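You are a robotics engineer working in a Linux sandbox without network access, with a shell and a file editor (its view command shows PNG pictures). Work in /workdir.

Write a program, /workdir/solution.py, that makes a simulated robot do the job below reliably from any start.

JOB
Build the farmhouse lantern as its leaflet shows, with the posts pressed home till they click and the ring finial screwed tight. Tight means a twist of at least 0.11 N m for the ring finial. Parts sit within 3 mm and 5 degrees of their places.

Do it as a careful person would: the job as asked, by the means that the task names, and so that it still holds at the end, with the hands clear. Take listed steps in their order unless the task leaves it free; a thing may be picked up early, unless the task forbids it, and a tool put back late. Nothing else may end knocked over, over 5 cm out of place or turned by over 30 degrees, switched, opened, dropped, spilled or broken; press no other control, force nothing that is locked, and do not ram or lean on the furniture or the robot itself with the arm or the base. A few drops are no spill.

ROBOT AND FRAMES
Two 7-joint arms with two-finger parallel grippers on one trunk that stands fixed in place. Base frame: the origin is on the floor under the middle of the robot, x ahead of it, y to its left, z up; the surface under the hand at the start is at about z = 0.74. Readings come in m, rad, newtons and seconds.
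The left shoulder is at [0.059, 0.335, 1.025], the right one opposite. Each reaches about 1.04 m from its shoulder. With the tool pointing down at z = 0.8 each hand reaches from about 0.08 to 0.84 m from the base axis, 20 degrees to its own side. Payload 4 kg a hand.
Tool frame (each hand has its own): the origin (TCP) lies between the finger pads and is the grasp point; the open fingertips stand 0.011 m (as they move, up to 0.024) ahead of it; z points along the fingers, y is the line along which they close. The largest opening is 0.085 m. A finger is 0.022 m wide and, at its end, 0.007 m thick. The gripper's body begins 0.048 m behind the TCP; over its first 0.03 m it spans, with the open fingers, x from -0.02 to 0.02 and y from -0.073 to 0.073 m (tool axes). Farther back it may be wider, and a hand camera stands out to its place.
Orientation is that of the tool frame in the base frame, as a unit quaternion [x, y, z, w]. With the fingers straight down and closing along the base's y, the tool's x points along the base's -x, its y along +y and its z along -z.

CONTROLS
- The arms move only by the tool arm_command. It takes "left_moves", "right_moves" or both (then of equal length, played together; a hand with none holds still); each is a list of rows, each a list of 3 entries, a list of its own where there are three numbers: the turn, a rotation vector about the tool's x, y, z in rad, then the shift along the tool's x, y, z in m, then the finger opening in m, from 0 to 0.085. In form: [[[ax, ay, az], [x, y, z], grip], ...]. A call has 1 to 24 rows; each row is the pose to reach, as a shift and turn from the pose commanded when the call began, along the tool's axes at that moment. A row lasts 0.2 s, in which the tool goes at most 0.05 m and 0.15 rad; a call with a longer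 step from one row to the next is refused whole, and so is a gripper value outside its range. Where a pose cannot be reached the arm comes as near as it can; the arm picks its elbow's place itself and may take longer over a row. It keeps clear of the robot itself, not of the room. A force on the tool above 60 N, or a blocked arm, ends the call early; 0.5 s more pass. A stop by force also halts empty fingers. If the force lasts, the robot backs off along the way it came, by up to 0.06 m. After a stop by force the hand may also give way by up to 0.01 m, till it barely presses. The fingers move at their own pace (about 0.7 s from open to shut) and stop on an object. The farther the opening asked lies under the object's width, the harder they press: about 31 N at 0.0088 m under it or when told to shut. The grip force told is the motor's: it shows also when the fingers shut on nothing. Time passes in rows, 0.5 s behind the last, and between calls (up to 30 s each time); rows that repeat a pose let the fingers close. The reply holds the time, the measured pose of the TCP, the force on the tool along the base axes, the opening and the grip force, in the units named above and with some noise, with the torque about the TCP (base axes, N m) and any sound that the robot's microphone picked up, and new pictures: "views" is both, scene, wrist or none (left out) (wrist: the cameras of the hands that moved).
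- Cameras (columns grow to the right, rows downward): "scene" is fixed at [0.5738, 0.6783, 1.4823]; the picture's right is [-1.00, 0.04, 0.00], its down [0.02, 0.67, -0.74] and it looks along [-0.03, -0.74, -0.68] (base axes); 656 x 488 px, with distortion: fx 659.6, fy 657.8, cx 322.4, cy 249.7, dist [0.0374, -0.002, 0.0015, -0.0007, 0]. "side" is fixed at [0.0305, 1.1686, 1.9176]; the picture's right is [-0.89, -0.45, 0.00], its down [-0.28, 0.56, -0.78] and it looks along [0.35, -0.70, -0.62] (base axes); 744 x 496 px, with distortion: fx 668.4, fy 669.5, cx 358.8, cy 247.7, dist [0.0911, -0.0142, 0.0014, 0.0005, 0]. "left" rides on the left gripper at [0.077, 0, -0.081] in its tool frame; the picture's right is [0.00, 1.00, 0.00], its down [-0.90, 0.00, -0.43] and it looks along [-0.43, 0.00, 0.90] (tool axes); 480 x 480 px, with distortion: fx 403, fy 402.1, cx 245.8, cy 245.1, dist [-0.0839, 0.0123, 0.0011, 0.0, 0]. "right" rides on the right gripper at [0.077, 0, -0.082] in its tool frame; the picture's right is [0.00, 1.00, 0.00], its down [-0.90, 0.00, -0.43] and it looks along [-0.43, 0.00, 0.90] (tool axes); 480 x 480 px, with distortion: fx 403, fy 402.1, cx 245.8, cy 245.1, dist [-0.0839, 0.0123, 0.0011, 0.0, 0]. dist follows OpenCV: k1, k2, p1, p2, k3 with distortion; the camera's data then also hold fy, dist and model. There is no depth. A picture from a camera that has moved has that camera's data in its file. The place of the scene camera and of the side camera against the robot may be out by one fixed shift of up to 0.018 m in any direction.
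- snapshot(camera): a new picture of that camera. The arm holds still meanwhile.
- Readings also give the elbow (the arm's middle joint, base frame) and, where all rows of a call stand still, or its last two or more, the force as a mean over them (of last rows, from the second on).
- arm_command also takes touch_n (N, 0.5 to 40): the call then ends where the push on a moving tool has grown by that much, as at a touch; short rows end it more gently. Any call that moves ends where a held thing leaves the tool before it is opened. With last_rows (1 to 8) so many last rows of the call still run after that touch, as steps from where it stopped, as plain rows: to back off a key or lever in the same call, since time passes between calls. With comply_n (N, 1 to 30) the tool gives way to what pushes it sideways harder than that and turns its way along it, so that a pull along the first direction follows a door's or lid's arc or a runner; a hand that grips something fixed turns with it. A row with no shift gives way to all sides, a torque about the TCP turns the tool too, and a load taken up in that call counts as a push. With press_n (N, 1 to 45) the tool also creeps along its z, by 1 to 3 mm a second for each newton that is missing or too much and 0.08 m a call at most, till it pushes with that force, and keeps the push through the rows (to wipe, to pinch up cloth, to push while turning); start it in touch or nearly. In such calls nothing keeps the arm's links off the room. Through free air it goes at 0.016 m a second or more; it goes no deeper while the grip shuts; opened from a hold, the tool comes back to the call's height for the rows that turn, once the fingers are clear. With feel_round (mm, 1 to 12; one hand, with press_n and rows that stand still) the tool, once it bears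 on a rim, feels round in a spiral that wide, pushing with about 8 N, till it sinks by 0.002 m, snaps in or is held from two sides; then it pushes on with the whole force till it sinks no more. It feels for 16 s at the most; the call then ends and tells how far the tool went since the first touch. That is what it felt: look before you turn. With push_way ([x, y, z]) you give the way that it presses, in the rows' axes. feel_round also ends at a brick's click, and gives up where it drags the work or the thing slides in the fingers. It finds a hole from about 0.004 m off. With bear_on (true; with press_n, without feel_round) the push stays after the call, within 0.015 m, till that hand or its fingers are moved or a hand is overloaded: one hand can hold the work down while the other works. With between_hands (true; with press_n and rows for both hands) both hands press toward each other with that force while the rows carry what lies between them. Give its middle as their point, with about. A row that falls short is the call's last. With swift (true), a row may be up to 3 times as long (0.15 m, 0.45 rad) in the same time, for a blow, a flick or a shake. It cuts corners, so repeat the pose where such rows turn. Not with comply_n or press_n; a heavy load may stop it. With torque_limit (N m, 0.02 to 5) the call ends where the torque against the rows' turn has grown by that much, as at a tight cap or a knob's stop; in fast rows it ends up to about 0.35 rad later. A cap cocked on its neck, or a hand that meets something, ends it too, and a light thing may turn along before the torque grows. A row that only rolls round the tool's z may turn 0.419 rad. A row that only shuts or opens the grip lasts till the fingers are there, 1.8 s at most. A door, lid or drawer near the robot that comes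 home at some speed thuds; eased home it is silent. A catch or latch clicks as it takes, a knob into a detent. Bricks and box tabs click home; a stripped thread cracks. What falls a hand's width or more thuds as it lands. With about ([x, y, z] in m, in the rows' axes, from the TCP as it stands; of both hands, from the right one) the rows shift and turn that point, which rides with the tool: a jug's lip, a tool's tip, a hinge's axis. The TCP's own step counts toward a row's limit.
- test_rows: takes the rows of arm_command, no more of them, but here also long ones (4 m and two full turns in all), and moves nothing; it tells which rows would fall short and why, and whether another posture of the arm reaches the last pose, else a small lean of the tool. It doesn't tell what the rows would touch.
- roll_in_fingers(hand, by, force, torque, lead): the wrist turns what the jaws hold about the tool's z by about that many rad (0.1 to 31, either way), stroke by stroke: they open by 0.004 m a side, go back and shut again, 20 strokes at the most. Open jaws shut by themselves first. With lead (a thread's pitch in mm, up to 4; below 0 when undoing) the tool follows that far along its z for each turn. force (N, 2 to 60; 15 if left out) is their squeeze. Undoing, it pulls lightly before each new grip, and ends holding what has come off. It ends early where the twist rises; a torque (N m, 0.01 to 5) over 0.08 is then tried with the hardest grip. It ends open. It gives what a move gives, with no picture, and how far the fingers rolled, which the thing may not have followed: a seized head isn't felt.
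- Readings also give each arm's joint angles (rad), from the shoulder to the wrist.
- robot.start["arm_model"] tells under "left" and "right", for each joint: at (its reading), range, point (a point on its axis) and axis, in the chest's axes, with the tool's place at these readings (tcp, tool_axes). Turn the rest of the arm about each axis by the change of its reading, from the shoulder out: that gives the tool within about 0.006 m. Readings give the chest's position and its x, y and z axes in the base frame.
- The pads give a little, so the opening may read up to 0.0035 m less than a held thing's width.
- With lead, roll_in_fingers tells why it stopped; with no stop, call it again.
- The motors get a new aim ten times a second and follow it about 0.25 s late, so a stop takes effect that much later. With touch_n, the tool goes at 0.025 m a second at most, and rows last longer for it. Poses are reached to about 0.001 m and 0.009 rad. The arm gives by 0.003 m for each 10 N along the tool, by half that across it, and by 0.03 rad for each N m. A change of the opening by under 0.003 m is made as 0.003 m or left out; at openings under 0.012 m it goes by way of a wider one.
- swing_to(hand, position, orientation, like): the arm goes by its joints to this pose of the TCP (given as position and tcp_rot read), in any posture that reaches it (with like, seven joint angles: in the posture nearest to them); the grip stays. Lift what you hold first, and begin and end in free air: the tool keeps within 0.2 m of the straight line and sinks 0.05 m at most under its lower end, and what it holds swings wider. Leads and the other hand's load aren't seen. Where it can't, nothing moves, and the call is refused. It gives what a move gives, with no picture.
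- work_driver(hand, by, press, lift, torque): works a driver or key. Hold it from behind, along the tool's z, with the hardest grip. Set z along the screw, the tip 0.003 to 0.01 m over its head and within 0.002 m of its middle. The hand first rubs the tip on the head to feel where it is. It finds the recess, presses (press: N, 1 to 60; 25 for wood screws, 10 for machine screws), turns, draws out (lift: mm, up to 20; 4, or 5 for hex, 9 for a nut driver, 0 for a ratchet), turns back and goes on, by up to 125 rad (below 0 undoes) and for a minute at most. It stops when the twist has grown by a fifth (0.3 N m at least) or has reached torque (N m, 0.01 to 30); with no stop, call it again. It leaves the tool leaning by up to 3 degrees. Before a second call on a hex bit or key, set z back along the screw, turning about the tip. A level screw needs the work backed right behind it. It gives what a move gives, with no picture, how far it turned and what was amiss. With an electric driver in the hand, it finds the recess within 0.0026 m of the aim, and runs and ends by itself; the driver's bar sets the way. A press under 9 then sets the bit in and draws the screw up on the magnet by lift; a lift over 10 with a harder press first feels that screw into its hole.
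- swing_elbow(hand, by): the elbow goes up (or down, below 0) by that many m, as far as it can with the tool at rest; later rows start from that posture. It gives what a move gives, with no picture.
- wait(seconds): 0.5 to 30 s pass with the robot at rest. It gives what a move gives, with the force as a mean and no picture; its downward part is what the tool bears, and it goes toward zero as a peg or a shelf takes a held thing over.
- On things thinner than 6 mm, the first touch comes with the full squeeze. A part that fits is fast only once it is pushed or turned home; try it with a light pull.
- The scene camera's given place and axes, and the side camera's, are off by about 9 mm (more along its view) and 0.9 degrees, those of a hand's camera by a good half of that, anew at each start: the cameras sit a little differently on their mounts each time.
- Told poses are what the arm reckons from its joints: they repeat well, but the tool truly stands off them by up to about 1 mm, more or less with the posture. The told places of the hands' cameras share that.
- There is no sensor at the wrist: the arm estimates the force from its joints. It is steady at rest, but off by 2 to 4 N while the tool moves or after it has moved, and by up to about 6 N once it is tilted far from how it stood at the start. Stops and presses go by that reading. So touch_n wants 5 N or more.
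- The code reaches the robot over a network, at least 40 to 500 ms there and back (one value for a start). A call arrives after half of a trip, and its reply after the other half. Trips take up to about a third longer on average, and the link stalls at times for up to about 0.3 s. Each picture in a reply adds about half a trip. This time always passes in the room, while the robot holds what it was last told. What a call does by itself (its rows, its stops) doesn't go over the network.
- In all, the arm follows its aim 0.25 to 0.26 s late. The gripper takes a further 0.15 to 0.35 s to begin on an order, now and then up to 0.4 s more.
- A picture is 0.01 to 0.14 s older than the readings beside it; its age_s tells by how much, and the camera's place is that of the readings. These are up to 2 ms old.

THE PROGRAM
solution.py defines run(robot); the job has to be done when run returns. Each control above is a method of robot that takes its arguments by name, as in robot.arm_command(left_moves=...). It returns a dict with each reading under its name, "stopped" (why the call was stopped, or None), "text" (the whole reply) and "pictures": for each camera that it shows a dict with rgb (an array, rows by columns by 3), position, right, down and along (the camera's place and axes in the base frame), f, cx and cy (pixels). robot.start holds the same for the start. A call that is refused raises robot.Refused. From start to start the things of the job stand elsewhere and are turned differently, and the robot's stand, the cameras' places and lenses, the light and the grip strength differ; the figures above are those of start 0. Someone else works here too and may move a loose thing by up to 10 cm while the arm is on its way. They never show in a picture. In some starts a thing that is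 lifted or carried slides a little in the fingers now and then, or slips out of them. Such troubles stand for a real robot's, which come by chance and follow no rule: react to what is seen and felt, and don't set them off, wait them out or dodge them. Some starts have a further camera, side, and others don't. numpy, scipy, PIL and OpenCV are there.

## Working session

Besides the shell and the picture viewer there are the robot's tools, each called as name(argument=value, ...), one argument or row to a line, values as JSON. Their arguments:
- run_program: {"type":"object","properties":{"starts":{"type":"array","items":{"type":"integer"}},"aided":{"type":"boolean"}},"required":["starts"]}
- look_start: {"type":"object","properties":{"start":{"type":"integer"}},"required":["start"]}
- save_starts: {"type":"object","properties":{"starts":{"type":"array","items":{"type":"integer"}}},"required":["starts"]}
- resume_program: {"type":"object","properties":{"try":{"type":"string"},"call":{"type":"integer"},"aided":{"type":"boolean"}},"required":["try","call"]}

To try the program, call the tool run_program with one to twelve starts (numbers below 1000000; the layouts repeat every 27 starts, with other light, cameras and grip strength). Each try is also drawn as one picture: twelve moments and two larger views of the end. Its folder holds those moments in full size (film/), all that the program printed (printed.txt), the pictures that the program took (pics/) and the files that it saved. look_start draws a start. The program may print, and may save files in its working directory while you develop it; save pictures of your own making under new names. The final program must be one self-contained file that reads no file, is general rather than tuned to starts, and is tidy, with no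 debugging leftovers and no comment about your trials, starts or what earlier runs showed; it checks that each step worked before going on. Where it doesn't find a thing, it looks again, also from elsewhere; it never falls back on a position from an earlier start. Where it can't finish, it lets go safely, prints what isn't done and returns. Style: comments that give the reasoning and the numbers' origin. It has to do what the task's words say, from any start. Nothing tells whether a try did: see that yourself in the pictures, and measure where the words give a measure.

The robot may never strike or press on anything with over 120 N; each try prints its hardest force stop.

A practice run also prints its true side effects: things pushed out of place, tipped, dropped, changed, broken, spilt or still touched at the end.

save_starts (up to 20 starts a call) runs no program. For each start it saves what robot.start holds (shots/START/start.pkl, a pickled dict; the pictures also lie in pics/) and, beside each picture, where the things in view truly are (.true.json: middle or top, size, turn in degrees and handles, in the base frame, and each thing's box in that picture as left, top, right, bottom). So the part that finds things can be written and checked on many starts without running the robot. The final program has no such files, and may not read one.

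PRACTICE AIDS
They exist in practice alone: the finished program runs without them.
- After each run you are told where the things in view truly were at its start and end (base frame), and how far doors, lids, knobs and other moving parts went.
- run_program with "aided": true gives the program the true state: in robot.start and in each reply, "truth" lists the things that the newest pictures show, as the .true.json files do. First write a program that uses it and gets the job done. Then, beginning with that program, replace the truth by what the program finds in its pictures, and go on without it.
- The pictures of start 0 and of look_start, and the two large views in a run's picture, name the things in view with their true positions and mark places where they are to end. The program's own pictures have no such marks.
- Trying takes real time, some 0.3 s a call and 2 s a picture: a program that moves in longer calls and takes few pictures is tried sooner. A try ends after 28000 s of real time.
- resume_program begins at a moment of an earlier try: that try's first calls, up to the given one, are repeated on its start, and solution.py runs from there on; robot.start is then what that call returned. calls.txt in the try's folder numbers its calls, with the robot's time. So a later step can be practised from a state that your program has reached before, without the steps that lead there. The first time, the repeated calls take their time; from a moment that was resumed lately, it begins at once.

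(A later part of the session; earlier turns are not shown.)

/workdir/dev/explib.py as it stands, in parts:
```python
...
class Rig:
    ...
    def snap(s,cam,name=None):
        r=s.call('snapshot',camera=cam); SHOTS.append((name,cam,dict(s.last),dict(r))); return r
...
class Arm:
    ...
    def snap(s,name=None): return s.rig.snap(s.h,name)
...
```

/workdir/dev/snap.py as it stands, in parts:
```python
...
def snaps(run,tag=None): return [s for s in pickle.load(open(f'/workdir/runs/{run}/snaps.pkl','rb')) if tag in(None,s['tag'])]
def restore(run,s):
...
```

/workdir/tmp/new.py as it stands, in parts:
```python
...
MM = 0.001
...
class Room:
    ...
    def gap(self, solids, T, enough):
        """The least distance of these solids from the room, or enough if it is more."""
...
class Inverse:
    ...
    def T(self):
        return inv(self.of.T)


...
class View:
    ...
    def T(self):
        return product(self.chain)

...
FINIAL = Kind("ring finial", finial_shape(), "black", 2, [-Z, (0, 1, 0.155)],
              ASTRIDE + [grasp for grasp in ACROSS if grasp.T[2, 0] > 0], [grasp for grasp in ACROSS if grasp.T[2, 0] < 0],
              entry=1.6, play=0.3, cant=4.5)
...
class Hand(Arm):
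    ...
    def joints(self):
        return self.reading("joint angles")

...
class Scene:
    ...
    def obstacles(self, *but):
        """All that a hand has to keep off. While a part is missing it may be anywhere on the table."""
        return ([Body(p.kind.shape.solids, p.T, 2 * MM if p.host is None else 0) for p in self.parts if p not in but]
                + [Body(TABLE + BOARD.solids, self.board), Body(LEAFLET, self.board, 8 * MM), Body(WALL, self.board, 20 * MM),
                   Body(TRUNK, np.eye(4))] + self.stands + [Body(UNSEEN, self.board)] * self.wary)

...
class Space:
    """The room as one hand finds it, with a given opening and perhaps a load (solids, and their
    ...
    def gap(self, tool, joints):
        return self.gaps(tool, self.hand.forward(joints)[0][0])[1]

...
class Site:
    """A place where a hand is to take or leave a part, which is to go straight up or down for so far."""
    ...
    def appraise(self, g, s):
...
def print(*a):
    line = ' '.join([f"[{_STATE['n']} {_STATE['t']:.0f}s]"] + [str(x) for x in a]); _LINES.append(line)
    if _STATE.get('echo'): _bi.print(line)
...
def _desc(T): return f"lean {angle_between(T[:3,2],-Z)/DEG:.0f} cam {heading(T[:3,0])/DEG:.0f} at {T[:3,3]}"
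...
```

View /workdir/tmp/v.png

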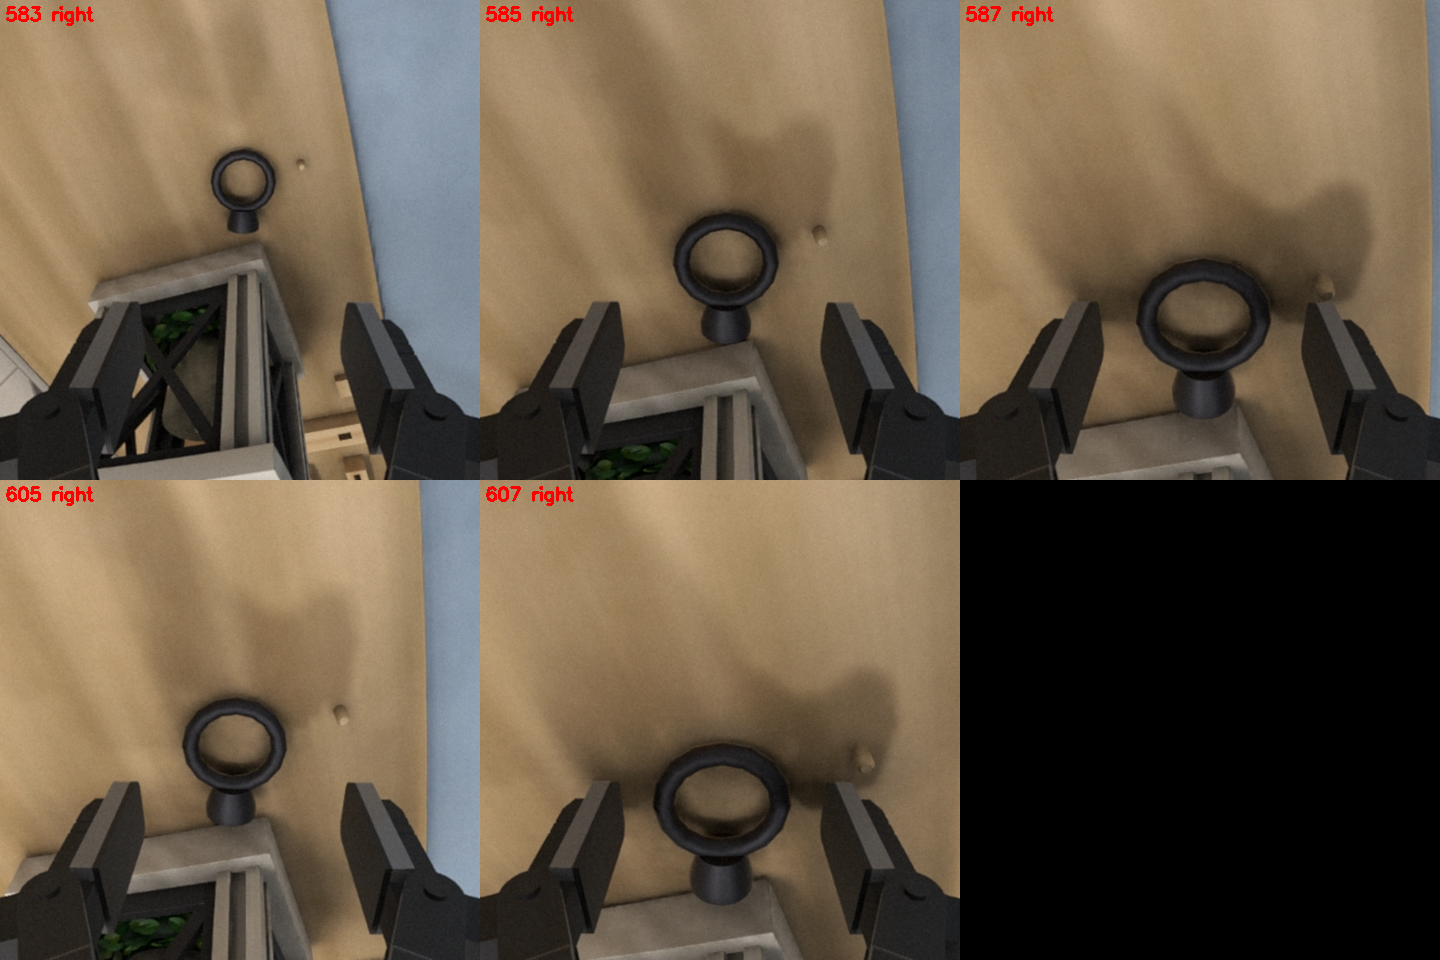

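```bash
cd /workdir; dev/lg 022_start124 26 335 165 | grep -v "viewpoint\|swing_to"
```

```text
[26 92s] seek post 1 4.9s vs truth [ 0.1 -0.4 -1.7] tilt 0.0/0
[26 92s] seek disc 0 0.8s 
[32 114s] seek disc 0 2.1s 
[39 137s] seek disc 0 4.8s 
[39 137s] done: finding the parts
[41 149s] approach right take lean 9 cam 30 at [ 0.5  -0.07  0.79] | leave lean 7 cam -75 at [0.66 0.03 0.8 ]
[42 149s] refine candle holder edges 0.87 colour [0.8 1. ] moved [-0.55 -3.56 -0.56  0.34 -1.08 -3.22] vs truth [-0.7 -0.7 -0.5] tilt 17.9/19
[44 152s] refine candle holder edges 0.85 colour [0.82 1.  ] moved [-0.17 -0.04 -0.23  0.24  0.1  -0.15] vs truth [-0.4 -0.6 -0.6] tilt 18.0/19
[46 154s] refine candle holder edges 0.76 colour [0.8 1. ] moved [ 0.3  -0.39 -4.84  0.28  0.1   0.25] vs truth [-0.3 -0.5 -0.3] tilt 18.4/19
[49 160s] take width 54.0 in hand [ 0.    0.28  0.   -0.53  0.    0.44]
[53 166s] gauge_held candle holder agree 0.58 lantern 0.98 slid [-0.26 -0.31  0.06  0.74  0.08 -0.26] base [-0.01 -0.44  0.3  -0.2 ] 0.6s
[53 166s] align feet [-0.43 -1.12 39.52] turn [ 0.38 -0.15  0.  ] vs truth [-1.   0.3 -0.3] tilt 0.4/0
[59 171s] gauge_held candle holder agree 0.50 lantern 0.98 slid [-0.15  1.73  0.07 -3.04 -0.16  1.71] base [-0.01  0.16  0.06 -0.55] 0.6s
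[59 171s] align feet [-0.73  2.07 14.89] turn [ 0.08  1.83 -0.  ] vs truth [-1.4  3.  -2.4] tilt 1.8/0
[63 178s] arm_command right stopped in row 3 (right hand)F [-2.5, 2.3, 2.5]
[63 178s] sink feet [0.6  2.11 6.85] turn [-0.35 -0.08 -0.  ]
[65 178s] gauge_held candle holder agree 0.62 lantern 0.97 slid [ 0.72  3.99 -0.37  1.13  0.32 -1.87] base [0.01 0.06 0.15 0.83] 0.6s
[65 178s] align feet [ 1.79 -2.    7.43] turn [-1.1   3.91  0.  ] vs truth [-0.2  0.5 -0.1] tilt 4.0/4
[70 186s] arm_command right stopped in row 3 (right hand)F [-1.3, -1.6, 3.9]
[70 186s] sink feet [ 1.3  -2.49  4.09] turn [-0.   -0.02  0.  ]
[74 189s] gauge_free candle holder True agree 0.79 lantern 0.97 base [-0.42 -0.04 -1.88  0.19] error [-2.34 -8.61  0.    2.11 -0.79  3.91] vs truth [-0.3  0.  -0.6] 
[74 189s] candle holder: the candle holder doesn't sit right
[81 210s] follow_lantern True vs truth [-0.7  0.6 -0.1] tilt 0.0/0 0.0s
[87 225s] seek disc 0 0.7s 
[93 242s] seek disc 0 1.9s 
[100 265s] seek disc 0 3.9s 
[103 283s] approach left take lean 9 cam -60 at [0.66 0.03 0.8 ] | leave lean 0 cam -30 at [0.66 0.03 0.8 ]
[104 283s] refine candle holder edges 0.81 colour [0. 0.] moved [-0.06 -0.57  0.13 -0.1   0.05 -0.37] vs truth [-0.3 -0.2 -1. ] tilt 9.5/9
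[106 286s] refine candle holder edges 0.78 colour [0. 0.] moved [-0.02  0.1  -2.01  0.22 -0.   -0.08] vs truth [-0.4  0.1 -1. ] tilt 9.4/9
[108 289s] refine candle holder edges 0.78 colour [0. 0.] moved [ 0.07  0.07 -1.21 -0.38  0.13  0.55] vs truth [-0.4 -0.4 -0.5] tilt 9.3/9
[110 293s] take width 53.6 in hand [ 0.   -0.2   0.   -0.04  0.    0.39]
[113 295s] gauge_held candle holder agree 0.62 lantern 0.98 slid [-0.47 -0.3  -0.01  0.08  0.29 -0.05] base [-0.04  0.22 -0.37 -0.28] 0.4s
[113 295s] align feet [-0.56 -0.09 40.26] turn [ 0.45 -0.5   0.  ] vs truth [-0.9  0.2 -0.1] tilt 0.7/1
[119 301s] gauge_held candle holder agree 0.66 lantern 0.98 slid [ 0.09 -2.89  0.01  4.52  0.01 -2.33] base [-0.03 -0.05 -0.04  0.02] 0.4s
[119 301s] align feet [ 2.37 -1.47 18.56] turn [ 0.31 -2.81 -0.  ] vs truth [ 2.4 -1.6  2.2] tilt 2.8/1
[123 308s] arm_command left stopped in row 5 (left hand)F [1.5, 0.1, 1.2]
[123 308s] sink feet [ 4.06 -2.34  6.32] turn [-0.13  0.99 -0.  ]
[125 308s] gauge_held candle holder agree 0.71 lantern 0.97 slid [  0.36 -10.77   0.06   0.     0.14   0.78] base [-0.    0.01  0.15 -0.2 ] 0.4s
[125 308s] align feet [-1.67  0.98  5.42] turn [-0.48 -9.76  0.  ] vs truth [-0.4 -0.9  0.7] tilt 9.8/10
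[126 308s] candle holder: arm_command was refused: row 1 steps farther than a row can; nothing moved
[133 336s] follow_lantern True vs truth [-0.9 -0.4  0. ] tilt 0.0/0 0.1s
[139 348s] seek disc 0 1.0s 
[145 364s] seek disc 0 1.8s 
[149 373s] seek disc 0 2.1s 
[156 394s] arm_command left stopped in row 7 (left hand)F [1.0, -1.6, 1.3]
[159 397s] refine candle holder edges 0.94 colour [0.93 1.  ] moved [ 0.   -0.03 -0.09  0.64  0.34  0.  ] vs truth [-0.5 -0.  -0.6] tilt 0.0/0
[159 397s] move_aside candle holder to [0.8  0.09 0.75] vs truth [-0.5 -0.  -0.6] tilt 0.0/0
[161 400s] approach left take lean 14 cam -15 at [0.8  0.1  0.79] | leave lean 14 cam -30 at [0.66 0.04 0.8 ]
[162 400s] refine candle holder edges 0.96 colour [0.9 1. ] moved [ 0.   -0.    0.    0.18  0.03  0.16] vs truth [-0.7  0.  -0.4] tilt 0.0/0
[164 403s] refine candle holder edges 0.91 colour [0.92 1.  ] moved [ 0.01 -0.   -1.13  0.03  0.12  0.03] vs truth [-0.8 -0.1 -0.4] tilt 0.0/0
[166 406s] refine candle holder edges 0.85 colour [0.9 1. ] moved [-0.    0.   -0.4  -0.07 -0.18  0.07] vs truth [-0.7  0.  -0.3] tilt 0.0/0
[168 410s] take width 53.2 in hand [ 0.   -0.05  0.   -0.06  0.    0.03]
[172 413s] gauge_held candle holder agree 0.76 lantern 0.98 slid [-0.35 -0.48 -0.21  0.19  0.32 -0.05] base [-0.03  0.4   0.02  0.12] 0.4s
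[172 413s] align feet [-0.5  -0.33 40.41] turn [ 0.43 -0.22 -0.  ] vs truth [0.1 0.4 0.6] tilt 0.5/0
[178 419s] gauge_held candle holder agree 0.81 lantern 0.97 slid [-0.19  1.98 -0.03  0.38  0.02 -1.22] base [-0.01 -0.24 -0.41 -0.5 ] 0.4s
[178 419s] align feet [ 1.72 -0.73 18.37] turn [ 0.04  2.1  -0.  ] vs truth [ 0.6 -1.2  1. ] tilt 2.1/1
[182 426s] arm_command left stopped in row 7 (left hand)F [0.6, 0.3, 1.2]
[182 426s] sink feet [ 0.77 -0.64  1.7 ] turn [ 0.08  0.2  -0.  ]
[186 429s] gauge_free candle holder True agree 0.87 lantern 0.98 base [-0.   -0.1   0.13 -0.11] error [-0.25 -0.35 -0.    1.05 -0.24  0.35] vs truth [-0.6  0.  -0.1]
[186 429s] done: candle holder
[190 441s] approach right take lean 0 cam 45 at [ 0.65 -0.07  0.78] | leave lean 0 cam 75 at [0.62 0.04 0.81]
[191 441s] refine wreath edges 0.85 colour [0.87 0.94] moved [-0.    0.   -0.   -0.15  0.2   0.04] vs truth [-0.2  0.4 -0.6] tilt 0.0/0
[193 444s] refine wreath edges 0.12 colour [0.08 0.89] moved [ 0.   -0.   -0.    0.04  0.08 -0.03] vs truth [ 7.8 69.5 -0.6] tilt 0.0/0
[193 444s] wreath: the wreath is no longer where it was
[200 469s] follow_lantern True vs truth [-1.2 -0.9 -0.3] tilt 0.0/0 0.0s
[200 469s] gauge_free wreath False agree 0.00 lantern 0.84 base [ 0.   -0.29 -0.19 -0.28] error [-0.  0.  0.  0.  0.  0.] vs truth [-13.8 202.7  23.7] tilt 0.0/0
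[202 477s] seek wreath 1 0.1s vs truth [-0.7  0.7 -0.6] tilt 0.0/0
[202 477s] seek disc 0 0.4s 
[209 486s] seek disc 0 2.0s 
[215 505s] seek disc 0 2.6s 
[222 529s] seek disc 0 5.1s 
[224 543s] approach right take lean 0 cam 0 at [ 0.67 -0.21  0.78] | leave lean 0 cam 0 at [ 0.66 -0.    0.81]
[226 546s] refine wreath edges 0.85 colour [0.91 0.94] moved [ 0.    0.    0.    0.07 -0.54  0.01] vs truth [-0.6  0.1 -0.6] tilt 0.0/0
[228 549s] refine wreath edges 0.84 colour [0.9  0.88] moved [-0.   -0.    0.    0.27 -0.15 -0.02] vs truth [-0.3 -0.  -0.6] tilt 0.0/0
[230 552s] refine wreath edges 0.80 colour [0.75 0.68] moved [ 0.   -0.    0.   -0.26  0.35  0.06] vs truth [-0.6  0.3 -0.5] tilt 0.0/0
[232 556s] take width 18.1 in hand [ 0.   -0.23  0.   -0.19  0.    0.03]
[235 558s] gauge_held wreath agree 0.89 lantern 0.91 slid [ 0.11  0.21  0.03  0.36  0.01 -1.23] base [-0.    0.38  0.55 -0.52] 0.8s
[235 558s] align feet [-0.33 -0.58 45.45] turn [0.11 0.22 0.  ] vs truth [-0.1  0.9  0.6] tilt 0.2/0
[241 563s] gauge_held wreath agree 0.89 lantern 0.93 slid [ 0.05  0.08  0.    0.06  0.05 -0.15] base [ 0.02 -0.1  -0.17  0.38] 0.8s
[241 563s] align feet [-0.15  0.12 20.53] turn [-0.51  0.29  0.  ] vs truth [-0.   0.2  1.1] tilt 0.6/0
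[244 568s] sink feet [ 0.2  -0.25 13.26] turn [ 0.06  0.18 -0.  ]
[248 572s] gauge_free wreath True agree 0.89 lantern 0.84 base [-0.03  0.32 -0.14  0.33] error [-0.57  0.46  0.   -0.15  1.69 -0.04] vs truth [-0.4 -0.6 -0.2] tilt 0
[248 572s] done: wreath
[248 572s] done: centring the wreath
[251 586s] approach left take lean 6 cam 31 at [0.56 0.17 0.82] | leave lean 14 cam -30 at [0.66 0.04 0.83]
[255 598s] refine candle edges 0.35 colour [0.55 1.  ] moved [ 7.9  -5.92  1.01  6.92  5.59  2.37] vs truth [-240.   182.8   -0.6] tilt 0.0/0
[257 602s] refine candle edges 0.18 colour [0.5 1. ] moved [ 0.   -0.    1.47  1.47 -0.32 -0.01] vs truth [-238.6  182.5   -0.6] tilt 0.0/0
[259 605s] refine candle edges 0.21 colour [0.33 0.93] moved [-0.02 -0.05 -1.1  -2.36 -6.9   0.09] vs truth [-240.6  175.5   -0.6] tilt 0.0/0
[259 605s] candle: the candle is no longer where it was
[268 638s] follow_lantern True vs truth [-0.9 -0.4 -0.1] tilt 0.0/0 0.0s
[268 638s] gauge_free candle True agree 0.42 lantern 0.93 base [ 0.01  0.29  0.17 -0.03] error [-1.69 -0.74 -0.   -1.45  0.24 -9.67] vs truth [-141.9   53.2    6.2] 
[271 643s] seek disc 1 0.1s vs truth [-0.2 -0.1 -1.2] tilt 0.0/0
[273 648s] approach left take lean 7 cam -30 at [0.66 0.03 0.82] | leave lean 7 cam -30 at [0.66 0.04 0.83]
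[276 656s] refine candle edges 0.41 colour [0. 0.] moved [ 1.7   0.66  2.89 -0.55  1.06 -6.81] vs truth [-141.8   53.5   -0.7] tilt 0.0/0
[276 656s] candle: the candle is no longer where it was
[285 687s] follow_lantern True vs truth [-1.  -0.3 -0.2] tilt 0.0/0 0.1s
[285 687s] gauge_free candle True agree 0.44 lantern 0.93 base [ 0.01  0.06  0.16 -0.22] error [-1.11  0.16  0.   -0.51  1.66 -6.85] vs truth [-144.5   53.4    8.8] 
[286 691s] approach left take lean 1 cam -30 at [0.65 0.03 0.82] | leave lean 0 cam -30 at [0.66 0.04 0.83]
[289 700s] refine candle edges 0.35 colour [0. 0.] moved [-2.8   0.07 -0.71  0.45 -3.38  1.34] vs truth [-144.2   54.9   10.1] tilt 3.9/0
[289 700s] candle: the candle is no longer where it was
[298 731s] follow_lantern True vs truth [-1.1 -0.4 -0.1] tilt 0.0/0 0.1s
[298 731s] gauge_free candle True agree 0.44 lantern 0.93 base [ 0.    0.26  0.09 -0.04] error [-1.25  0.06 -0.   -0.5   1.31 -7.5 ] vs truth [-144.3   53.2    8.3] 
[299 735s] approach left take lean 7 cam -30 at [0.65 0.03 0.82] | leave lean 7 cam -30 at [0.65 0.04 0.83]
[302 743s] refine candle edges 0.27 colour [0. 0.] moved [-0.14 -0.07  1.93 -0.45 -0.63 -0.63] vs truth [-143.6   53.4    7.7] tilt 1.4/0
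[302 743s] candle: the candle is no longer where it was
[311 774s] follow_lantern True vs truth [-1.1 -0.4 -0.1] tilt 0.0/0 0.1s
[311 774s] gauge_free candle True agree 0.42 lantern 0.93 base [ 0.01  0.24  0.36 -0.03] error [-1.73  0.26 -0.   -0.11  0.88 -6.45] vs truth [-144.7   53.8    9.4] 
[312 778s] approach left take lean 2 cam -30 at [0.65 0.03 0.82] | leave lean 0 cam -30 at [0.66 0.04 0.83]
[315 786s] refine candle edges 0.31 colour [0. 0.] moved [-2.07  0.62 -1.42  0.15 -2.34  0.48] vs truth [-144.7   54.9    9.9] tilt 3.9/0
[315 786s] candle: the candle is no longer where it was
[324 818s] follow_lantern True vs truth [-1.1 -0.5 -0.1] tilt 0.0/0 0.0s
[324 818s] gauge_free candle False agree 0.39 lantern 0.93 base [0.02 0.3  0.28 0.03] error [0. 0. 0. 0. 0. 0.] vs truth [-143.9   55.1   15.9] tilt 0.0/0
[326 826s] seek candle 1 1.2s vs truth [ 0.2  0.  -1.1] tilt 0.0/0
[328 832s] approach right take lean 22 cam 27 at [ 0.8  -0.02  0.81] | leave lean 22 cam 15 at [0.65 0.03 0.83]
[332 842s] refine candle edges 0.92 colour [0.97 1.  ] moved [ 0.01 -0.03  0.41 -0.53  0.14 -0.17] vs truth [-0.3  0.2 -1.2] tilt 0.0/0
[334 844s] refine candle edges 0.92 colour [0.97 1.  ] moved [-0.    0.01 -0.5   0.01  0.36  0.17] vs truth [-0.3  0.6 -1.1] tilt 0.0/0
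```

```bash
cd /workdir; cat src/g_plan.py; sed -n '/^class Grasp/,$p' src/c_parts.py
```

```text
# ------------------------------------------------------------------------------------------
# Choosing ways and grasps
# ------------------------------------------------------------------------------------------

CLEAR = 25 * MM   # swings begin and end this far from everything: the arm's model is good to 6 mm


class Way:
    """A straight way from a tight place into the clear, and the least gap of the hand along it."""

    def __init__(self, tools, joints, gap):
        self.tools, self.joints, self.gap = tools, joints, gap


class Space:
    """The room as one hand finds it, with a given opening and perhaps a load (solids, and their
    pose in the tool's frame)."""

    LEVERS = np.array([1.0, 1.0, 0.75, 0.75, 0.45, 0.45, 0.15])   # how far a joint's radian moves things

    def __init__(self, hand, room, opening, load=None):
        self.hand, self.room, self.solids, self.load = hand, room, hand_solids(opening), load

    def gaps(self, tool, places, enough=CLEAR):
        """The gap of the robot's own parts, and that of the load too. The arm keeps 15 mm more."""
        arm = self.room.distances(self.hand.balls(places, tool)).min() - self.hand.GIRTH - 15 * MM
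        own = self.room.gap(self.solids, tool, min(arm, enough))
        return own, self.room.gap(self.load.solids, tool @ self.load.T, own) if self.load else own

    def gap(self, tool, joints):
        return self.gaps(tool, self.hand.forward(joints)[0][0])[1]

    def way_out(self, tool, joints, direction, pivot=None, least=0.0, worst=0.0):
        """The way along a direction till all is clear, at least so far. None if the arm can't
        follow it or the hand's gap falls under worst."""
        steps = np.arange(0, 0.3, 8 * MM)[:, None] * direction
        tools = np.array([shift(step) @ tool for step in steps])
        tools = self.hand.eased(tools, steps + (tool[:3, 3] if pivot is None else pivot), 25 * DEG)
        tightest = CLEAR
        for k, T in enumerate(tools):
            joints = self.hand.following(T, joints)
            if joints is None:
                return None
            own, both = self.gaps(T, self.hand.forward(joints)[0][0])
            tightest = min(tightest, own)
            if tightest < worst:
                return None
            if both >= CLEAR and norm(steps[k]) >= least:
                return Way(list(tools[:k + 1]), joints, tightest)
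        return None

    def free(self, start, goal, margin):
        """Whether a swing is clear, and direct enough for swing_to to make it as one."""
        places, tools = self.hand.forward(np.linspace(start, goal, int(np.abs(goal - start) @ self.LEVERS / 0.01) + 2))
        path = tools[:, :3, 3]
        chord = path[-1] - path[0]
        nearest = path[0] + np.clip((path - path[0]) @ chord / (chord @ chord + 1e-9), 0, 1)[:, None] * chord
        if norm(path - nearest).max() > 0.16 or path[:, 2].min() < min(path[0, 2], path[-1, 2]) - 0.035:
            return False
        # Nothing on the hand moves faster than the corners of a box round it and its load.
        corners = np.einsum("nij,kj->nki", tools[:, :3, :3], box(0.1, 0.1, -0.3, 0.15)) + path[:, None]
        gone = np.r_[0, np.cumsum(norm(np.diff(corners, axis=0)).max(1))]
        k = 0
        while k < len(tools):
            gap = self.gaps(tools[k], places[k], 0.07)[1]
            if gap < margin:
                return False
            k = max(k + 1, np.searchsorted(gone, gone[k] + gap - margin + 6 * MM) - 1)
        return True

    def route(self, start, goal):
        """The postures to swing through, by way of raised and drawn-in ones where need be, or None."""
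        first, last = (self.gap(self.hand.forward(q)[1][0], q) for q in (start, goal))
        if last < 14 * MM:
            return None
        margin = min(15 * MM, first - 5 * MM, last - 5 * MM)
        if self.free(start, goal, margin):
            return [goal]
        ends = np.array([start, (start + goal) / 2, goal])
        lifts = [(0, -up, 0, bend, 0, 0, 0) for up, bend in ((0, 0), (0.15, 0.08), (0.35, 0.1), (0.6, 0.2), (0.5, 0.5))]
        chance = np.random.default_rng(0).normal((0, -0.3, 0, 0.2, 0, 0, 0), (0.2, 0.15, 0.1, 0.2, 0.2, 0.3, 0.2), (8, 7))
        vias = [self.hand.parked, *(ends[:, None] + np.vstack([lifts, chance])).reshape(-1, 7)]
        for q, tool in zip(ends, self.hand.forward(ends)[1]):
            vias += [self.hand.following(self.hand.eased(raised(tool, up), tool[:3, 3] + up * Z, 30 * DEG), q) for up in (0.06, 0.12, 0.2)]
        vias = np.array([q for q in vias if q is not None])
        # swing_to finds no way to a straight wrist, nor to an arm that is folded up against the trunk.
        vias[:, 5], vias[:, 3] = np.copysign(np.maximum(np.abs(vias[:, 5]), 0.5), vias[:, 5]), vias[:, 3].clip(0.3, 2.1)
        stops = [start, goal] + [q for q, tool in zip(vias, self.hand.forward(vias)[1])
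                                 if (np.abs(q) < self.hand.limits - 0.05).all() and self.gap(tool, q) >= CLEAR
                                 and all(np.abs(q - refused).max() > 0.2 for refused in self.hand.refused)]

        def effort(i, j):
            return (i != j) * (1 + np.abs(stops[i] - stops[j]).max())

        queue, reached = [(0.0, 0.0, [0])], set()
        while queue:
            _, spent, path = heapq.heappop(queue)
            here = path[-1]
            if here in reached or (here and not self.free(stops[path[-2]], stops[here], margin)):
                continue
            if here == 1:
                return [stops[k] for k in path[1:]]
            reached.add(here)
            for k in set(range(len(stops))) - reached:
                heapq.heappush(queue, (spent + effort(here, k) + effort(k, 1), spent + effort(here, k), path + [k]))
        return None


class Stance:
    """A hand at a part: the part's pose T (turned to suit the grasp), the opening of the empty
    fingers, the way back along them, and the way up with the part."""

    def __init__(self, T, opening, back, up, cost):
        self.T, self.opening, self.back, self.up, self.cost = T, opening, back, up, cost


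class Site:
    """A place where a hand is to take or leave a part, which is to go straight up or down for so far."""

    SLACKS = ((10 * MM, 0.0), (6 * MM, 0.3), (3.5 * MM, 1.0))   # between pad and part, and the cost of so little

    def __init__(self, hand, kind, grasps, T, straight, bodies, cant=1):
        self.hand, self.kind, self.grasps, self.poses = hand, kind, grasps, T @ kind.spins
        self.without, self.within = Room(bodies), Room(bodies + [Body(kind.shape.solids, T)])
        self.pivot = apply(T, kind.feet.mean(0))
        self.tools = self.poses[None] @ np.array([grasp.T for grasp in grasps])[:, None]
        ways = np.stack([self.tools, raised(self.tools, straight)], 2)
        leant = hand.eased(ways, self.pivot + np.outer([0, straight], Z), cant * kind.cant)
        joints, strains = hand.postures(leant.reshape(-1, 2, 4, 4))
        self.joints = joints[:, 0].reshape(len(grasps), -1, 7)
        self.strains = strains.reshape(len(grasps), -1) + 2 * np.abs(leant - ways).max((2, 3, 4)) / DEG
        self.chosen = {}

    def appraise(self, g, s):
        grasp, tool, joints = self.grasps[g], self.tools[g, s], self.joints[g, s]
        load = Body(self.kind.shape.solids, inv(grasp.T))
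        if Space(self.hand, self.without, grasp.width).gap(tool, joints) < 0.8 * MM:
            return None
        options = []
        for slack, cost in self.SLACKS:
            opening = min(grasp.width + 2 * slack, WIDE_OPEN)
            gap = Space(self.hand, self.within, opening).gap(tool, joints)
            options += [(cost + tightness(gap), opening)] * bool(gap > 0.8 * MM)
        for cost, opening in sorted(options):
            back = Space(self.hand, self.within, opening).way_out(tool, joints, -tool[:3, 2], least=70 * MM, worst=0.8 * MM)
            if back:
                up = Space(self.hand, self.without, grasp.width, load).way_out(tool, joints, Z, self.pivot, worst=0.8 * MM)
                return up and Stance(self.poses[s], opening, back, up, self.strains[g, s] + cost + tightness(up.gap))
        return None

    def best(self, g):
        """A good stance for a grasp. None costs less than its strain, which ends the search."""
        if g not in self.chosen:
            best = None
            for tried, s in enumerate(np.argsort(self.strains[g])):
                if self.strains[g, s] >= (best.cost - 0.1 * tried if best else np.inf):
                    break
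                stance = self.appraise(g, s)
                if stance and (best is None or stance.cost < best.cost):
                    best = stance
            self.chosen[g] = best
        return self.chosen[g]


def tightness(gap):
    """Poses of parts are good to about 1 mm, so gaps begin to matter at 4 mm."""
    return (max(4 * MM - gap, 0) / (2 * MM)) ** 2


class Plan:
    """Which hand takes which part how, and how it leaves it."""

    def __init__(self, hand, part, grasp, take, leave):
        self.hand, self.part, self.grasp, self.take, self.leave = hand, part, grasp, take, leave


def crossing(scene, hand, part):
    """A hand that reaches across the lantern is in the other's way."""
    return 2.0 * ((part.T[1, 3] - scene.base.T[1, 3]) * hand.side < -0.08)


def best_plan(scene, hands, parts, grasps, goals, straight):
    """The cheapest plan to bring one of these parts to one of these poses, or None."""
    kind, choices = parts[0].kind, []
    for hand in hands:
        ends = [Site(hand, kind, grasps, goal, straight, scene.obstacles(*parts[:len(parts) == 1])) for goal in goals]
        for part in parts:
            origin = Site(hand, kind, grasps, part.T, 20 * MM, scene.obstacles(part))
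            choices += [(crossing(scene, hand, part) + grasp.cost, origin.strains[g].min() + end.strains[g].min(), g, part, origin, end)
                        for end in ends for g, grasp in enumerate(grasps)]
    best, least = None, np.inf
    for cost, strain, g, part, origin, end in sorted(choices, key=lambda choice: choice[0] + choice[1]):
        if cost + strain >= least - 0.2:
            break
        take = origin.best(g)
        leave = take and end.best(g)
        if leave and cost + take.cost + leave.cost < least:
            best, least = Plan(origin.hand, part, grasps[g], take, leave), cost + take.cost + leave.cost
    return best


def held_plan(scene, hand, goals, straight):
    """The cheapest plan to leave what a hand holds, as it holds it, at one of these poses, or None.
    With no other grip to choose, the part may lean twice as far as usual."""
    part = hand.load
    grasp = Grasp(inv(part.local), part.width, 0.0)
    stances = [Site(hand, part.kind, [grasp], goal, straight, scene.obstacles(part), cant=2).best(0) for goal in goals]
    leave = min(filter(None, stances), key=lambda stance: stance.cost, default=None)
    return leave and Plan(hand, part, grasp, None, leave)


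def meetings(hands, grips, middle):
    """Poses of a part at which both hands, in these grips, reach it at ease from their own sides,
    with the joint angles of both. Low ones come first, since a fall from there does less harm."""
    left, right = grips if hands[0].side > 0 else grips[::-1]
    facing = swing(left[:3, 2] - right[:3, 2], -Y) @ shift(-middle)
    places = [(x, y, z) for x in (0.42, 0.52) for y in (-0.2, 0, 0.2) for z in (0.92, 1.02, 1.12)]
    poses = np.array([shift(place) @ turn(Y * roll * DEG) @ facing for place in places for roll in range(0, 360, 30)])
    (one, strain), (two, other_strain) = (hand.postures((poses @ grip)[:, None]) for hand, grip in zip(hands, grips))
    costs = strain + other_strain + 8 * poses[:, 2, 3]
    return [(poses[k], one[k, 0], two[k, 0]) for k in np.argsort(costs)[:40] if np.isfinite(costs[k])]


def handover_plans(scene, hands, part, goal, straight):
    """Two plans, in which one hand lifts a fallen part and the other takes it over; or None."""
    kind, bodies, pairs = part.kind, scene.obstacles(part), []

    def stances(hand, grasps, T, height):
        site = Site(hand, kind, grasps, T, height, bodies)
        found = [(grasp, site.best(g)) for g, grasp in enumerate(grasps) if grasp.cost < 4.1]
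        return sorted(((grasp.cost + stance.cost, grasp, stance) for grasp, stance in found if stance), key=lambda f: f[0])

    for both in (hands, hands[::-1]):
        firsts = stances(both[0], kind.lifts, part.T, 20 * MM)[:12]
        seconds = stances(both[1], kind.grasps, goal, straight)[:8] if firsts else []
        pairs += [(a[0] + b[0], both, a, b, spin) for a in firsts for b in seconds for spin in kind.spins[::1 if kind.turns else 3]]
    for _, (giver, taker), (_, first, take), (_, second, leave), spin in sorted(pairs, key=lambda pair: pair[0]):
        grips = first.T, spin @ second.T
        shut = first.width, second.width
        open_ = [min(width + 14 * MM, WIDE_OPEN) for width in shut]
        if any(Room([Body(hand_solids(a), grips[0])]).gap(hand_solids(b), grips[1], CLEAR) < 4 * MM
               for a, b in (shut, (shut[0], open_[1]), (open_[0], shut[1]))):
            continue
        for T, *joints in meetings((giver, taker), grips, kind.shape.middle):
            tools, held = [T @ grip for grip in grips], Body(kind.shape.solids, T)
            if Space(giver, Room(bodies), shut[0], Body(held.solids, inv(grips[0]))).gap(tools[0], joints[0]) < CLEAR:
                continue

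            def way(k, hand, other, padding, worst):
                room = Room(bodies + [held] + other.limbs(joints[1 - k], tools[1 - k], shut[1 - k], padding))
                return Space(hand, room, open_[k]).way_out(tools[k], joints[k], -tools[k][:3, 2], least=70 * MM, worst=worst)

            back = way(0, giver, taker, 0.0, 2 * MM) and way(1, taker, giver, 0.0, 2 * MM) and way(1, taker, giver, 20 * MM, -np.inf)
            if back:
                return (Plan(giver, part, first, take, Stance(T, open_[0], None, Way(tools[:1], joints[0], CLEAR), 0.0)),
                        Plan(taker, part, second, Stance(T @ spin, open_[1], back, None, 0.0), leave))
    return None
class Grasp:
    """T is the tool's pose in the part's frame; cost is how much less sure it is than the best."""

    def __init__(self, T, width, cost):
        self.T, self.width, self.cost = T, width, cost


def pinch(point, closing, width, bites, leans, approach=-Z, cost=0.0):
    """Grasps that shut along closing on a point, with the fingertips so far beyond it (the first
    of the bites is best), and the hand leaning about that line by these degrees, either way."""
    grasps = []
    for way in (closing, -closing):
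        square = pose(np.c_[np.cross(way, approach), way, approach], np.array(point) * MM)
        for lean in sorted({sign * lean for lean in leans for sign in (1, -1)}):
            for rank, bite in enumerate(bites):
                T = square @ turn(Y * lean * DEG) @ shift(0, 0, bite * MM - fingertip(width * MM))
                grasps.append(Grasp(T, width * MM, cost + 0.5 * rank + (lean / 25) ** 2))
    return grasps


class Kind:
    """What is known of one sort of part beforehand.
    turns:   how many turns about its z leave it the same (0: it is round)
    rests:   the directions in it that can point down when it lies still, the proper one first
    grasps:  those in which it can be set into the lantern
    lifts:   further grasps, for when it has fallen over
    entry:   how far above its seat it first meets the lantern
    feet:    the points that meet the lantern first
    early:   how far above its seat the way straight down ends
    play:    how far it can sit off the middle of its seat
    cant:    by how many degrees it can lean there, which helps an arm at full stretch"""

    def __init__(self, name, shape, colour, turns, rests, grasps=(), lifts=(), entry=0.0, feet=((0, 0, 0),), early=0.0,
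                 play=0.5, cant=3.0):
        self.name, self.shape, self.colour, self.turns = name, shape, colour, turns
        self.grasps, self.lifts = list(grasps), list(lifts) + list(grasps)
        self.rests = [swing(unit(down), -Z) for down in rests]
        self.entry, self.feet, self.early, self.play = entry * MM, np.array(feet) * MM, early * MM, play * MM
        self.cant = cant * DEG
        self.spins = np.array([turn(Z * 2 * np.pi * k / (turns or 24)) for k in range(turns or 24)])

    @property
    def on_board(self):
        """Lots of ways to leave it on the bare board, the best lot first. What is tall and thin
        stands only in a rack. What lies is easiest to take again if its top points away from the robot."""
        size = np.ptp(self.shape.corners, axis=0)
        standing = [turn(Z * yaw * DEG) for yaw in range(0, 360 // (self.turns or 360), 30)] * int(size[2] < 4 * size.min())
        lying = [turn(Z * yaw * DEG) @ rest for yaw in range(0, 360, 30) for rest in self.rests[1:]]
        return [lot for lot in (standing, [T for T in lying if unit(T[:2, 2])[0] > 0.4], lying) if lot]

    def nearest(self, T, like):
        """The pose that puts the part where T does, turned about its axis to be most like another."""
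        yaw = yaw_of(inv(T) @ like)
        return T @ turn(Z * (yaw - wrap(yaw, 2 * np.pi / self.turns) if self.turns else yaw))


SLIGHT, STEEP = (0, 7, 14, 22), (0, 7, 14, 22, 30, 40, 50)

BASE = Kind("base", base_shape(), "white", 4, [-Z])
HOLDER = Kind("candle holder", holder_shape(), "black", 0, [-Z, X],
              pinch((0, 0, 21), Y, 54, (5, 3), SLIGHT),
              pinch((0, 0, 13), Y, 54, (8,), STEEP, X) + pinch((0, 0, 5), Y, 54, (4,), STEEP, Z),
              entry=12, play=0.8)
# The finger inside the wreath meets the holder's rim, so the wreath drops the last 12.5 mm.
WREATH = Kind("wreath", wreath_shape(), "green", 0, [-Z],
              pinch((0, 37, 8), Y, 18, (4, 2.5), SLIGHT), entry=16, early=12.5, play=3)
CANDLE = Kind("candle", candle_shape(), "white", 0, [-Z, X],
              pinch((0, 0, 58), Y, 46.7, (16, 10), STEEP),
              pinch((0, 0, 14), Y, 46.7, (10,), SLIGHT, X) + pinch((0, 0, 45), Y, 46.7, (10,), STEEP, X),
              entry=22.5)
POST = Kind("post", post_shape(), "white", 4, [-Z, X],
            pinch((0, 0, 110), Y, 20, (18,), STEEP),
            pinch((0, 0, 45), Y, 20, (7, 4), SLIGHT, X) + pinch((0, 0, 20), Y, 20, (6, 3), SLIGHT, X, cost=1),
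            entry=11, feet=[(0, 0, -11)], play=0.3)
PANEL = Kind("panel", panel_shape(), "black", 2, [-Z, X],
             pinch((0, 0, 122), X, 6, (14,), STEEP),
             pinch((0, 0, 5), Z, 10, (2,), (0,), X, cost=1) + pinch((0, 40.5, 55), Y, 10, (2,), (0,), X)
             + pinch((0, -40.5, 55), Y, 10, (2,), (0,), X),
             entry=POST_LENGTH, feet=[(0, 43, 0), (0, -43, 0)])
FRAME = Kind("top frame", frame_shape(), "white", 4, [-Z],
             pinch((0, 54, 7), Y, 28, (3.5, 1.5, 0), SLIGHT + (30,)),
             entry=11, feet=[(x, y, 0) for x, y in CORNERS])
ROOF = Kind("roof", roof_shape(), "black", 4, [-Z, (0.8, 0, 0.6)],
            pinch((0, 0, 56), Y, 32, (8, 5), STEEP + (65, 80, 95)),
            entry=8, feet=rectangle(38, 38, 0), play=1.2)
DISC = Kind("disc", disc_shape(), "white", 0, [-Z],
            pinch((0, 0, 5), Y, 50, (5, 3, 1.5), SLIGHT), entry=STUD_TOP - CHIMNEY_TOP)
# The finial is taken from above by the faces of its ring; where it lies, across the ring, to be
# set on from the side. Lying, it tips by 9 degrees. Its thread begins 1.6 mm inside its foot.
ASTRIDE = pinch((0, 0, 32.3), Y, 6.6, (17,), (0,))
ACROSS = [grasp for skew in (0, 30, -30)
          for grasp in pinch((0, 0, 32.3), apply(turn(Y * skew * DEG), X), 42.6, (4, 3), (0, 9), Y, cost=1 + abs(skew) / 30)]
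# With the camera on the side of its foot, the hand would meet the roof.
FINIAL = Kind("ring finial", finial_shape(), "black", 2, [-Z, (0, 1, 0.155)],
              ASTRIDE + [grasp for grasp in ACROSS if grasp.T[2, 0] > 0], [grasp for grasp in ACROSS if grasp.T[2, 0] < 0],
              entry=1.6, play=0.3, cant=4.5)
```

View /workdir/runs/022_start120/film.png

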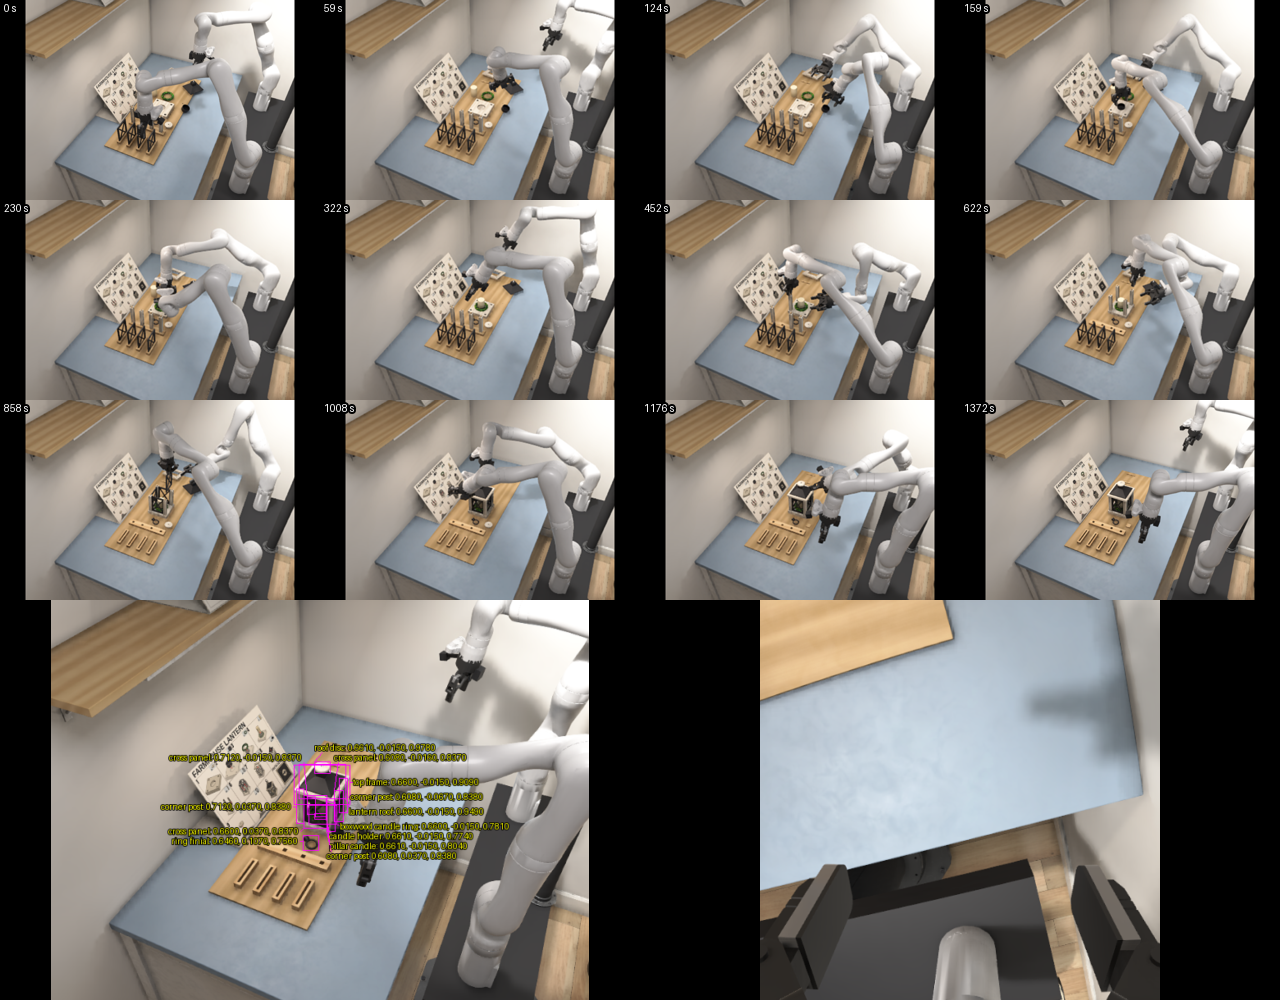

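```bash
cd /workdir; dev/lg 022_start120 125 142 165; grep "seek ring" runs/022_start120/log.txt; cat > dev/s6.py <<'E'
exec(open('/workdir/dev/snap.py').read())
run='022_start120'
for s in [snaps(run,'aside')[0],snaps(run,'aside')[-1]]:
    W=restore(run,s);sc=W.scene;p=W.part
    print(s['n'],p.T[:3,3],'axis',p.T[:3,2],sc.wary)
    for h in W.hands:
        site=Site(h,FINIAL,FINIAL.lifts,p.T,20*MM,sc.obstacles(p))
        for g,gr in enumerate(FINIAL.lifts):
            for k in range(2):
                tool=site.tools[g,k]
                if tool[2,2]>-0.5: continue
                st=site.strains[g,k]
                j=site.joints[g,k]
                print(h.name,g,k,_desc(tool),'strain %.1f'%st,'gap shut %.1f open %.1f'%(Space(h,site.without,gr.width).gap(tool,j)*1e3,Space(h,site.within,gr.width+7*MM).gap(tool,j)*1e3) if np.isfinite(st) else '', np.isfinite(st) and bool(site.appraise(g,k)))
E
cat dev/h.py; OMP_NUM_THREADS=1 python3 dev/s6.py
```

```text
[126 292s] gauge_held candle agree 0.81 lantern 0.92 slid [ 0.06  0.09 -0.13  0.19 -0.02 -0.15] base [ 0.01  0.   -0.07 -0.11] 0.8s
[126 292s] align feet [ 0.18  0.36 26.26] turn [0.01 0.28 0.  ] vs truth [-0.1  0.7 -1.1] tilt 0.3/0
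[130 300s] sink feet [ 0.45  0.02 -0.25] turn [ 0.04 -0.08  0.  ]
[134 304s] gauge_free candle True agree 0.92 lantern 0.93 base [-0.01  0.   -0.45 -0.25] error [-0.08  0.43  0.   -0.88  0.06 -0.71] vs truth [ 0.2  0.1 -1.3] tilt 0
[134 304s] done: candle
[141 322s] making room round the base: the ring finial can't be put on a bare spot
[16 64s]      seek ring finial 1 2.2s vs truth [ 0.7  0.6 -0.2] tilt 98.8/99
[556 1151s]      seek ring finial 1 1.1s vs truth [ 0.6 -0.1 -0.4] tilt 98.8/99
[594 1273s]      seek ring finial 1 1.3s vs truth [ 0.6  0.7 -0.4] tilt 98.8/99
import sys,pickle,glob,time
import numpy as np
np.set_printoptions(precision=3,suppress=True,linewidth=170)
for _f in sorted(glob.glob('/workdir/src/[a-z]_*.py')): exec(compile(open(_f).read(),_f,'exec'),globals())
from PIL import Image
def six(T): s=to_six(T); return np.r_[s[:3]/DEG,s[3:]/MM]
def draw(view,sights,scale=2,crop=None,gamma=0.8,rgb=None):
    im=(255*((view.picture['rgb'] if rgb is None else rgb)/255.)**gamma).astype(np.uint8)
    im=cv2.resize(im,None,fx=scale,fy=scale,interpolation=cv2.INTER_CUBIC)
    pts=[]
    for s in sights:
        if s.view is not view or not len(s.samples): continue
        s.measure(2.2)
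        for a,o,c in zip(s.at,s.offset,s.clear):
            col=(0,255,0) if abs(o)<1.2 and c>0.25 else (255,0,0)
            cv2.circle(im,tuple(np.round(((a+0.5)*scale-0.5)*16).astype(int)),12,col,-1,cv2.LINE_AA,4)
        pts.append(s.at)
    if crop=='auto' and pts:
        p=np.vstack(pts);lo=np.maximum(p.min(0)-12,0).astype(int);hi=(p.max(0)+12).astype(int);crop=(lo[0],lo[1],hi[0],hi[1])
    if crop and crop!='auto': im=im[crop[1]*scale:crop[3]*scale,crop[0]*scale:crop[2]*scale]
    return im
def save(ims,cols=None,path='/workdir/tmp/a.png',maxw=1900):
    cols=cols or len(ims); rows=[]
    for k in range(0,len(ims),cols):
        r=ims[k:k+cols];H=max(o.shape[0] for o in r)
        rows.append(np.hstack([np.pad(o,((0,H-o.shape[0]+2),(0,2),(0,0))) for o in r]))
    W=max(r.shape[1] for r in rows)
    M=np.vstack([np.pad(r,((0,0),(0,W-r.shape[1]),(0,0))) for r in rows])
    f=min(1,maxw/M.shape[1],1500/M.shape[0])
    if f<1: M=cv2.resize(M,None,fx=f,fy=f,interpolation=cv2.INTER_AREA)
    Image.fromarray(M).save(path)
class Still:
    Refused=RuntimeError
    def __init__(s,start): s.start=start
TRUE={'base':'lantern base','candle holder':'candle holder','wreath':'boxwood candle ring','candle':'pillar candle','post':'corner post','panel':'cross panel','top frame':'top frame','roof':'lantern roof','disc':'roof disc','ring finial':'ring finial'}
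def versus(kind,T,truth):
    c=apply(T,kind.shape.middle);L=[t for t in truth if t['name']==TRUE[kind.name]]
    if not L: return 'no truth'
    t=min(L,key=lambda t:norm(np.array(t['centre'])-c))
    return f"{kind.name:13s} d {np.round((c-t['centre'])*1000,1)} tilt {tilt_of(T)/DEG:.1f}/{t['tilt']} yaw {wrap(yaw_of(T)/DEG-t['yaw'],90) if kind.turns else 0:.1f}"
134 [0.671 0.097 0.76 ] axis [-0.902  0.403 -0.153] FalseTraceback (most recent call last):
  File "/workdir/dev/s6.py", line 14, in <module>
    print(h.name,g,k,_desc(tool),'strain %.1f'%st,'gap shut %.1f open %.1f'%(Space(h,site.without,gr.width).gap(tool,j)*1e3,Space(h,site.within,gr.width+7*MM).gap(tool,j)*1e3) if np.isfinite(st) else '', np.isfinite(st) and bool(site.appraise(g,k)))
                     ^^^^^
NameError: name '_desc' is not defined
```

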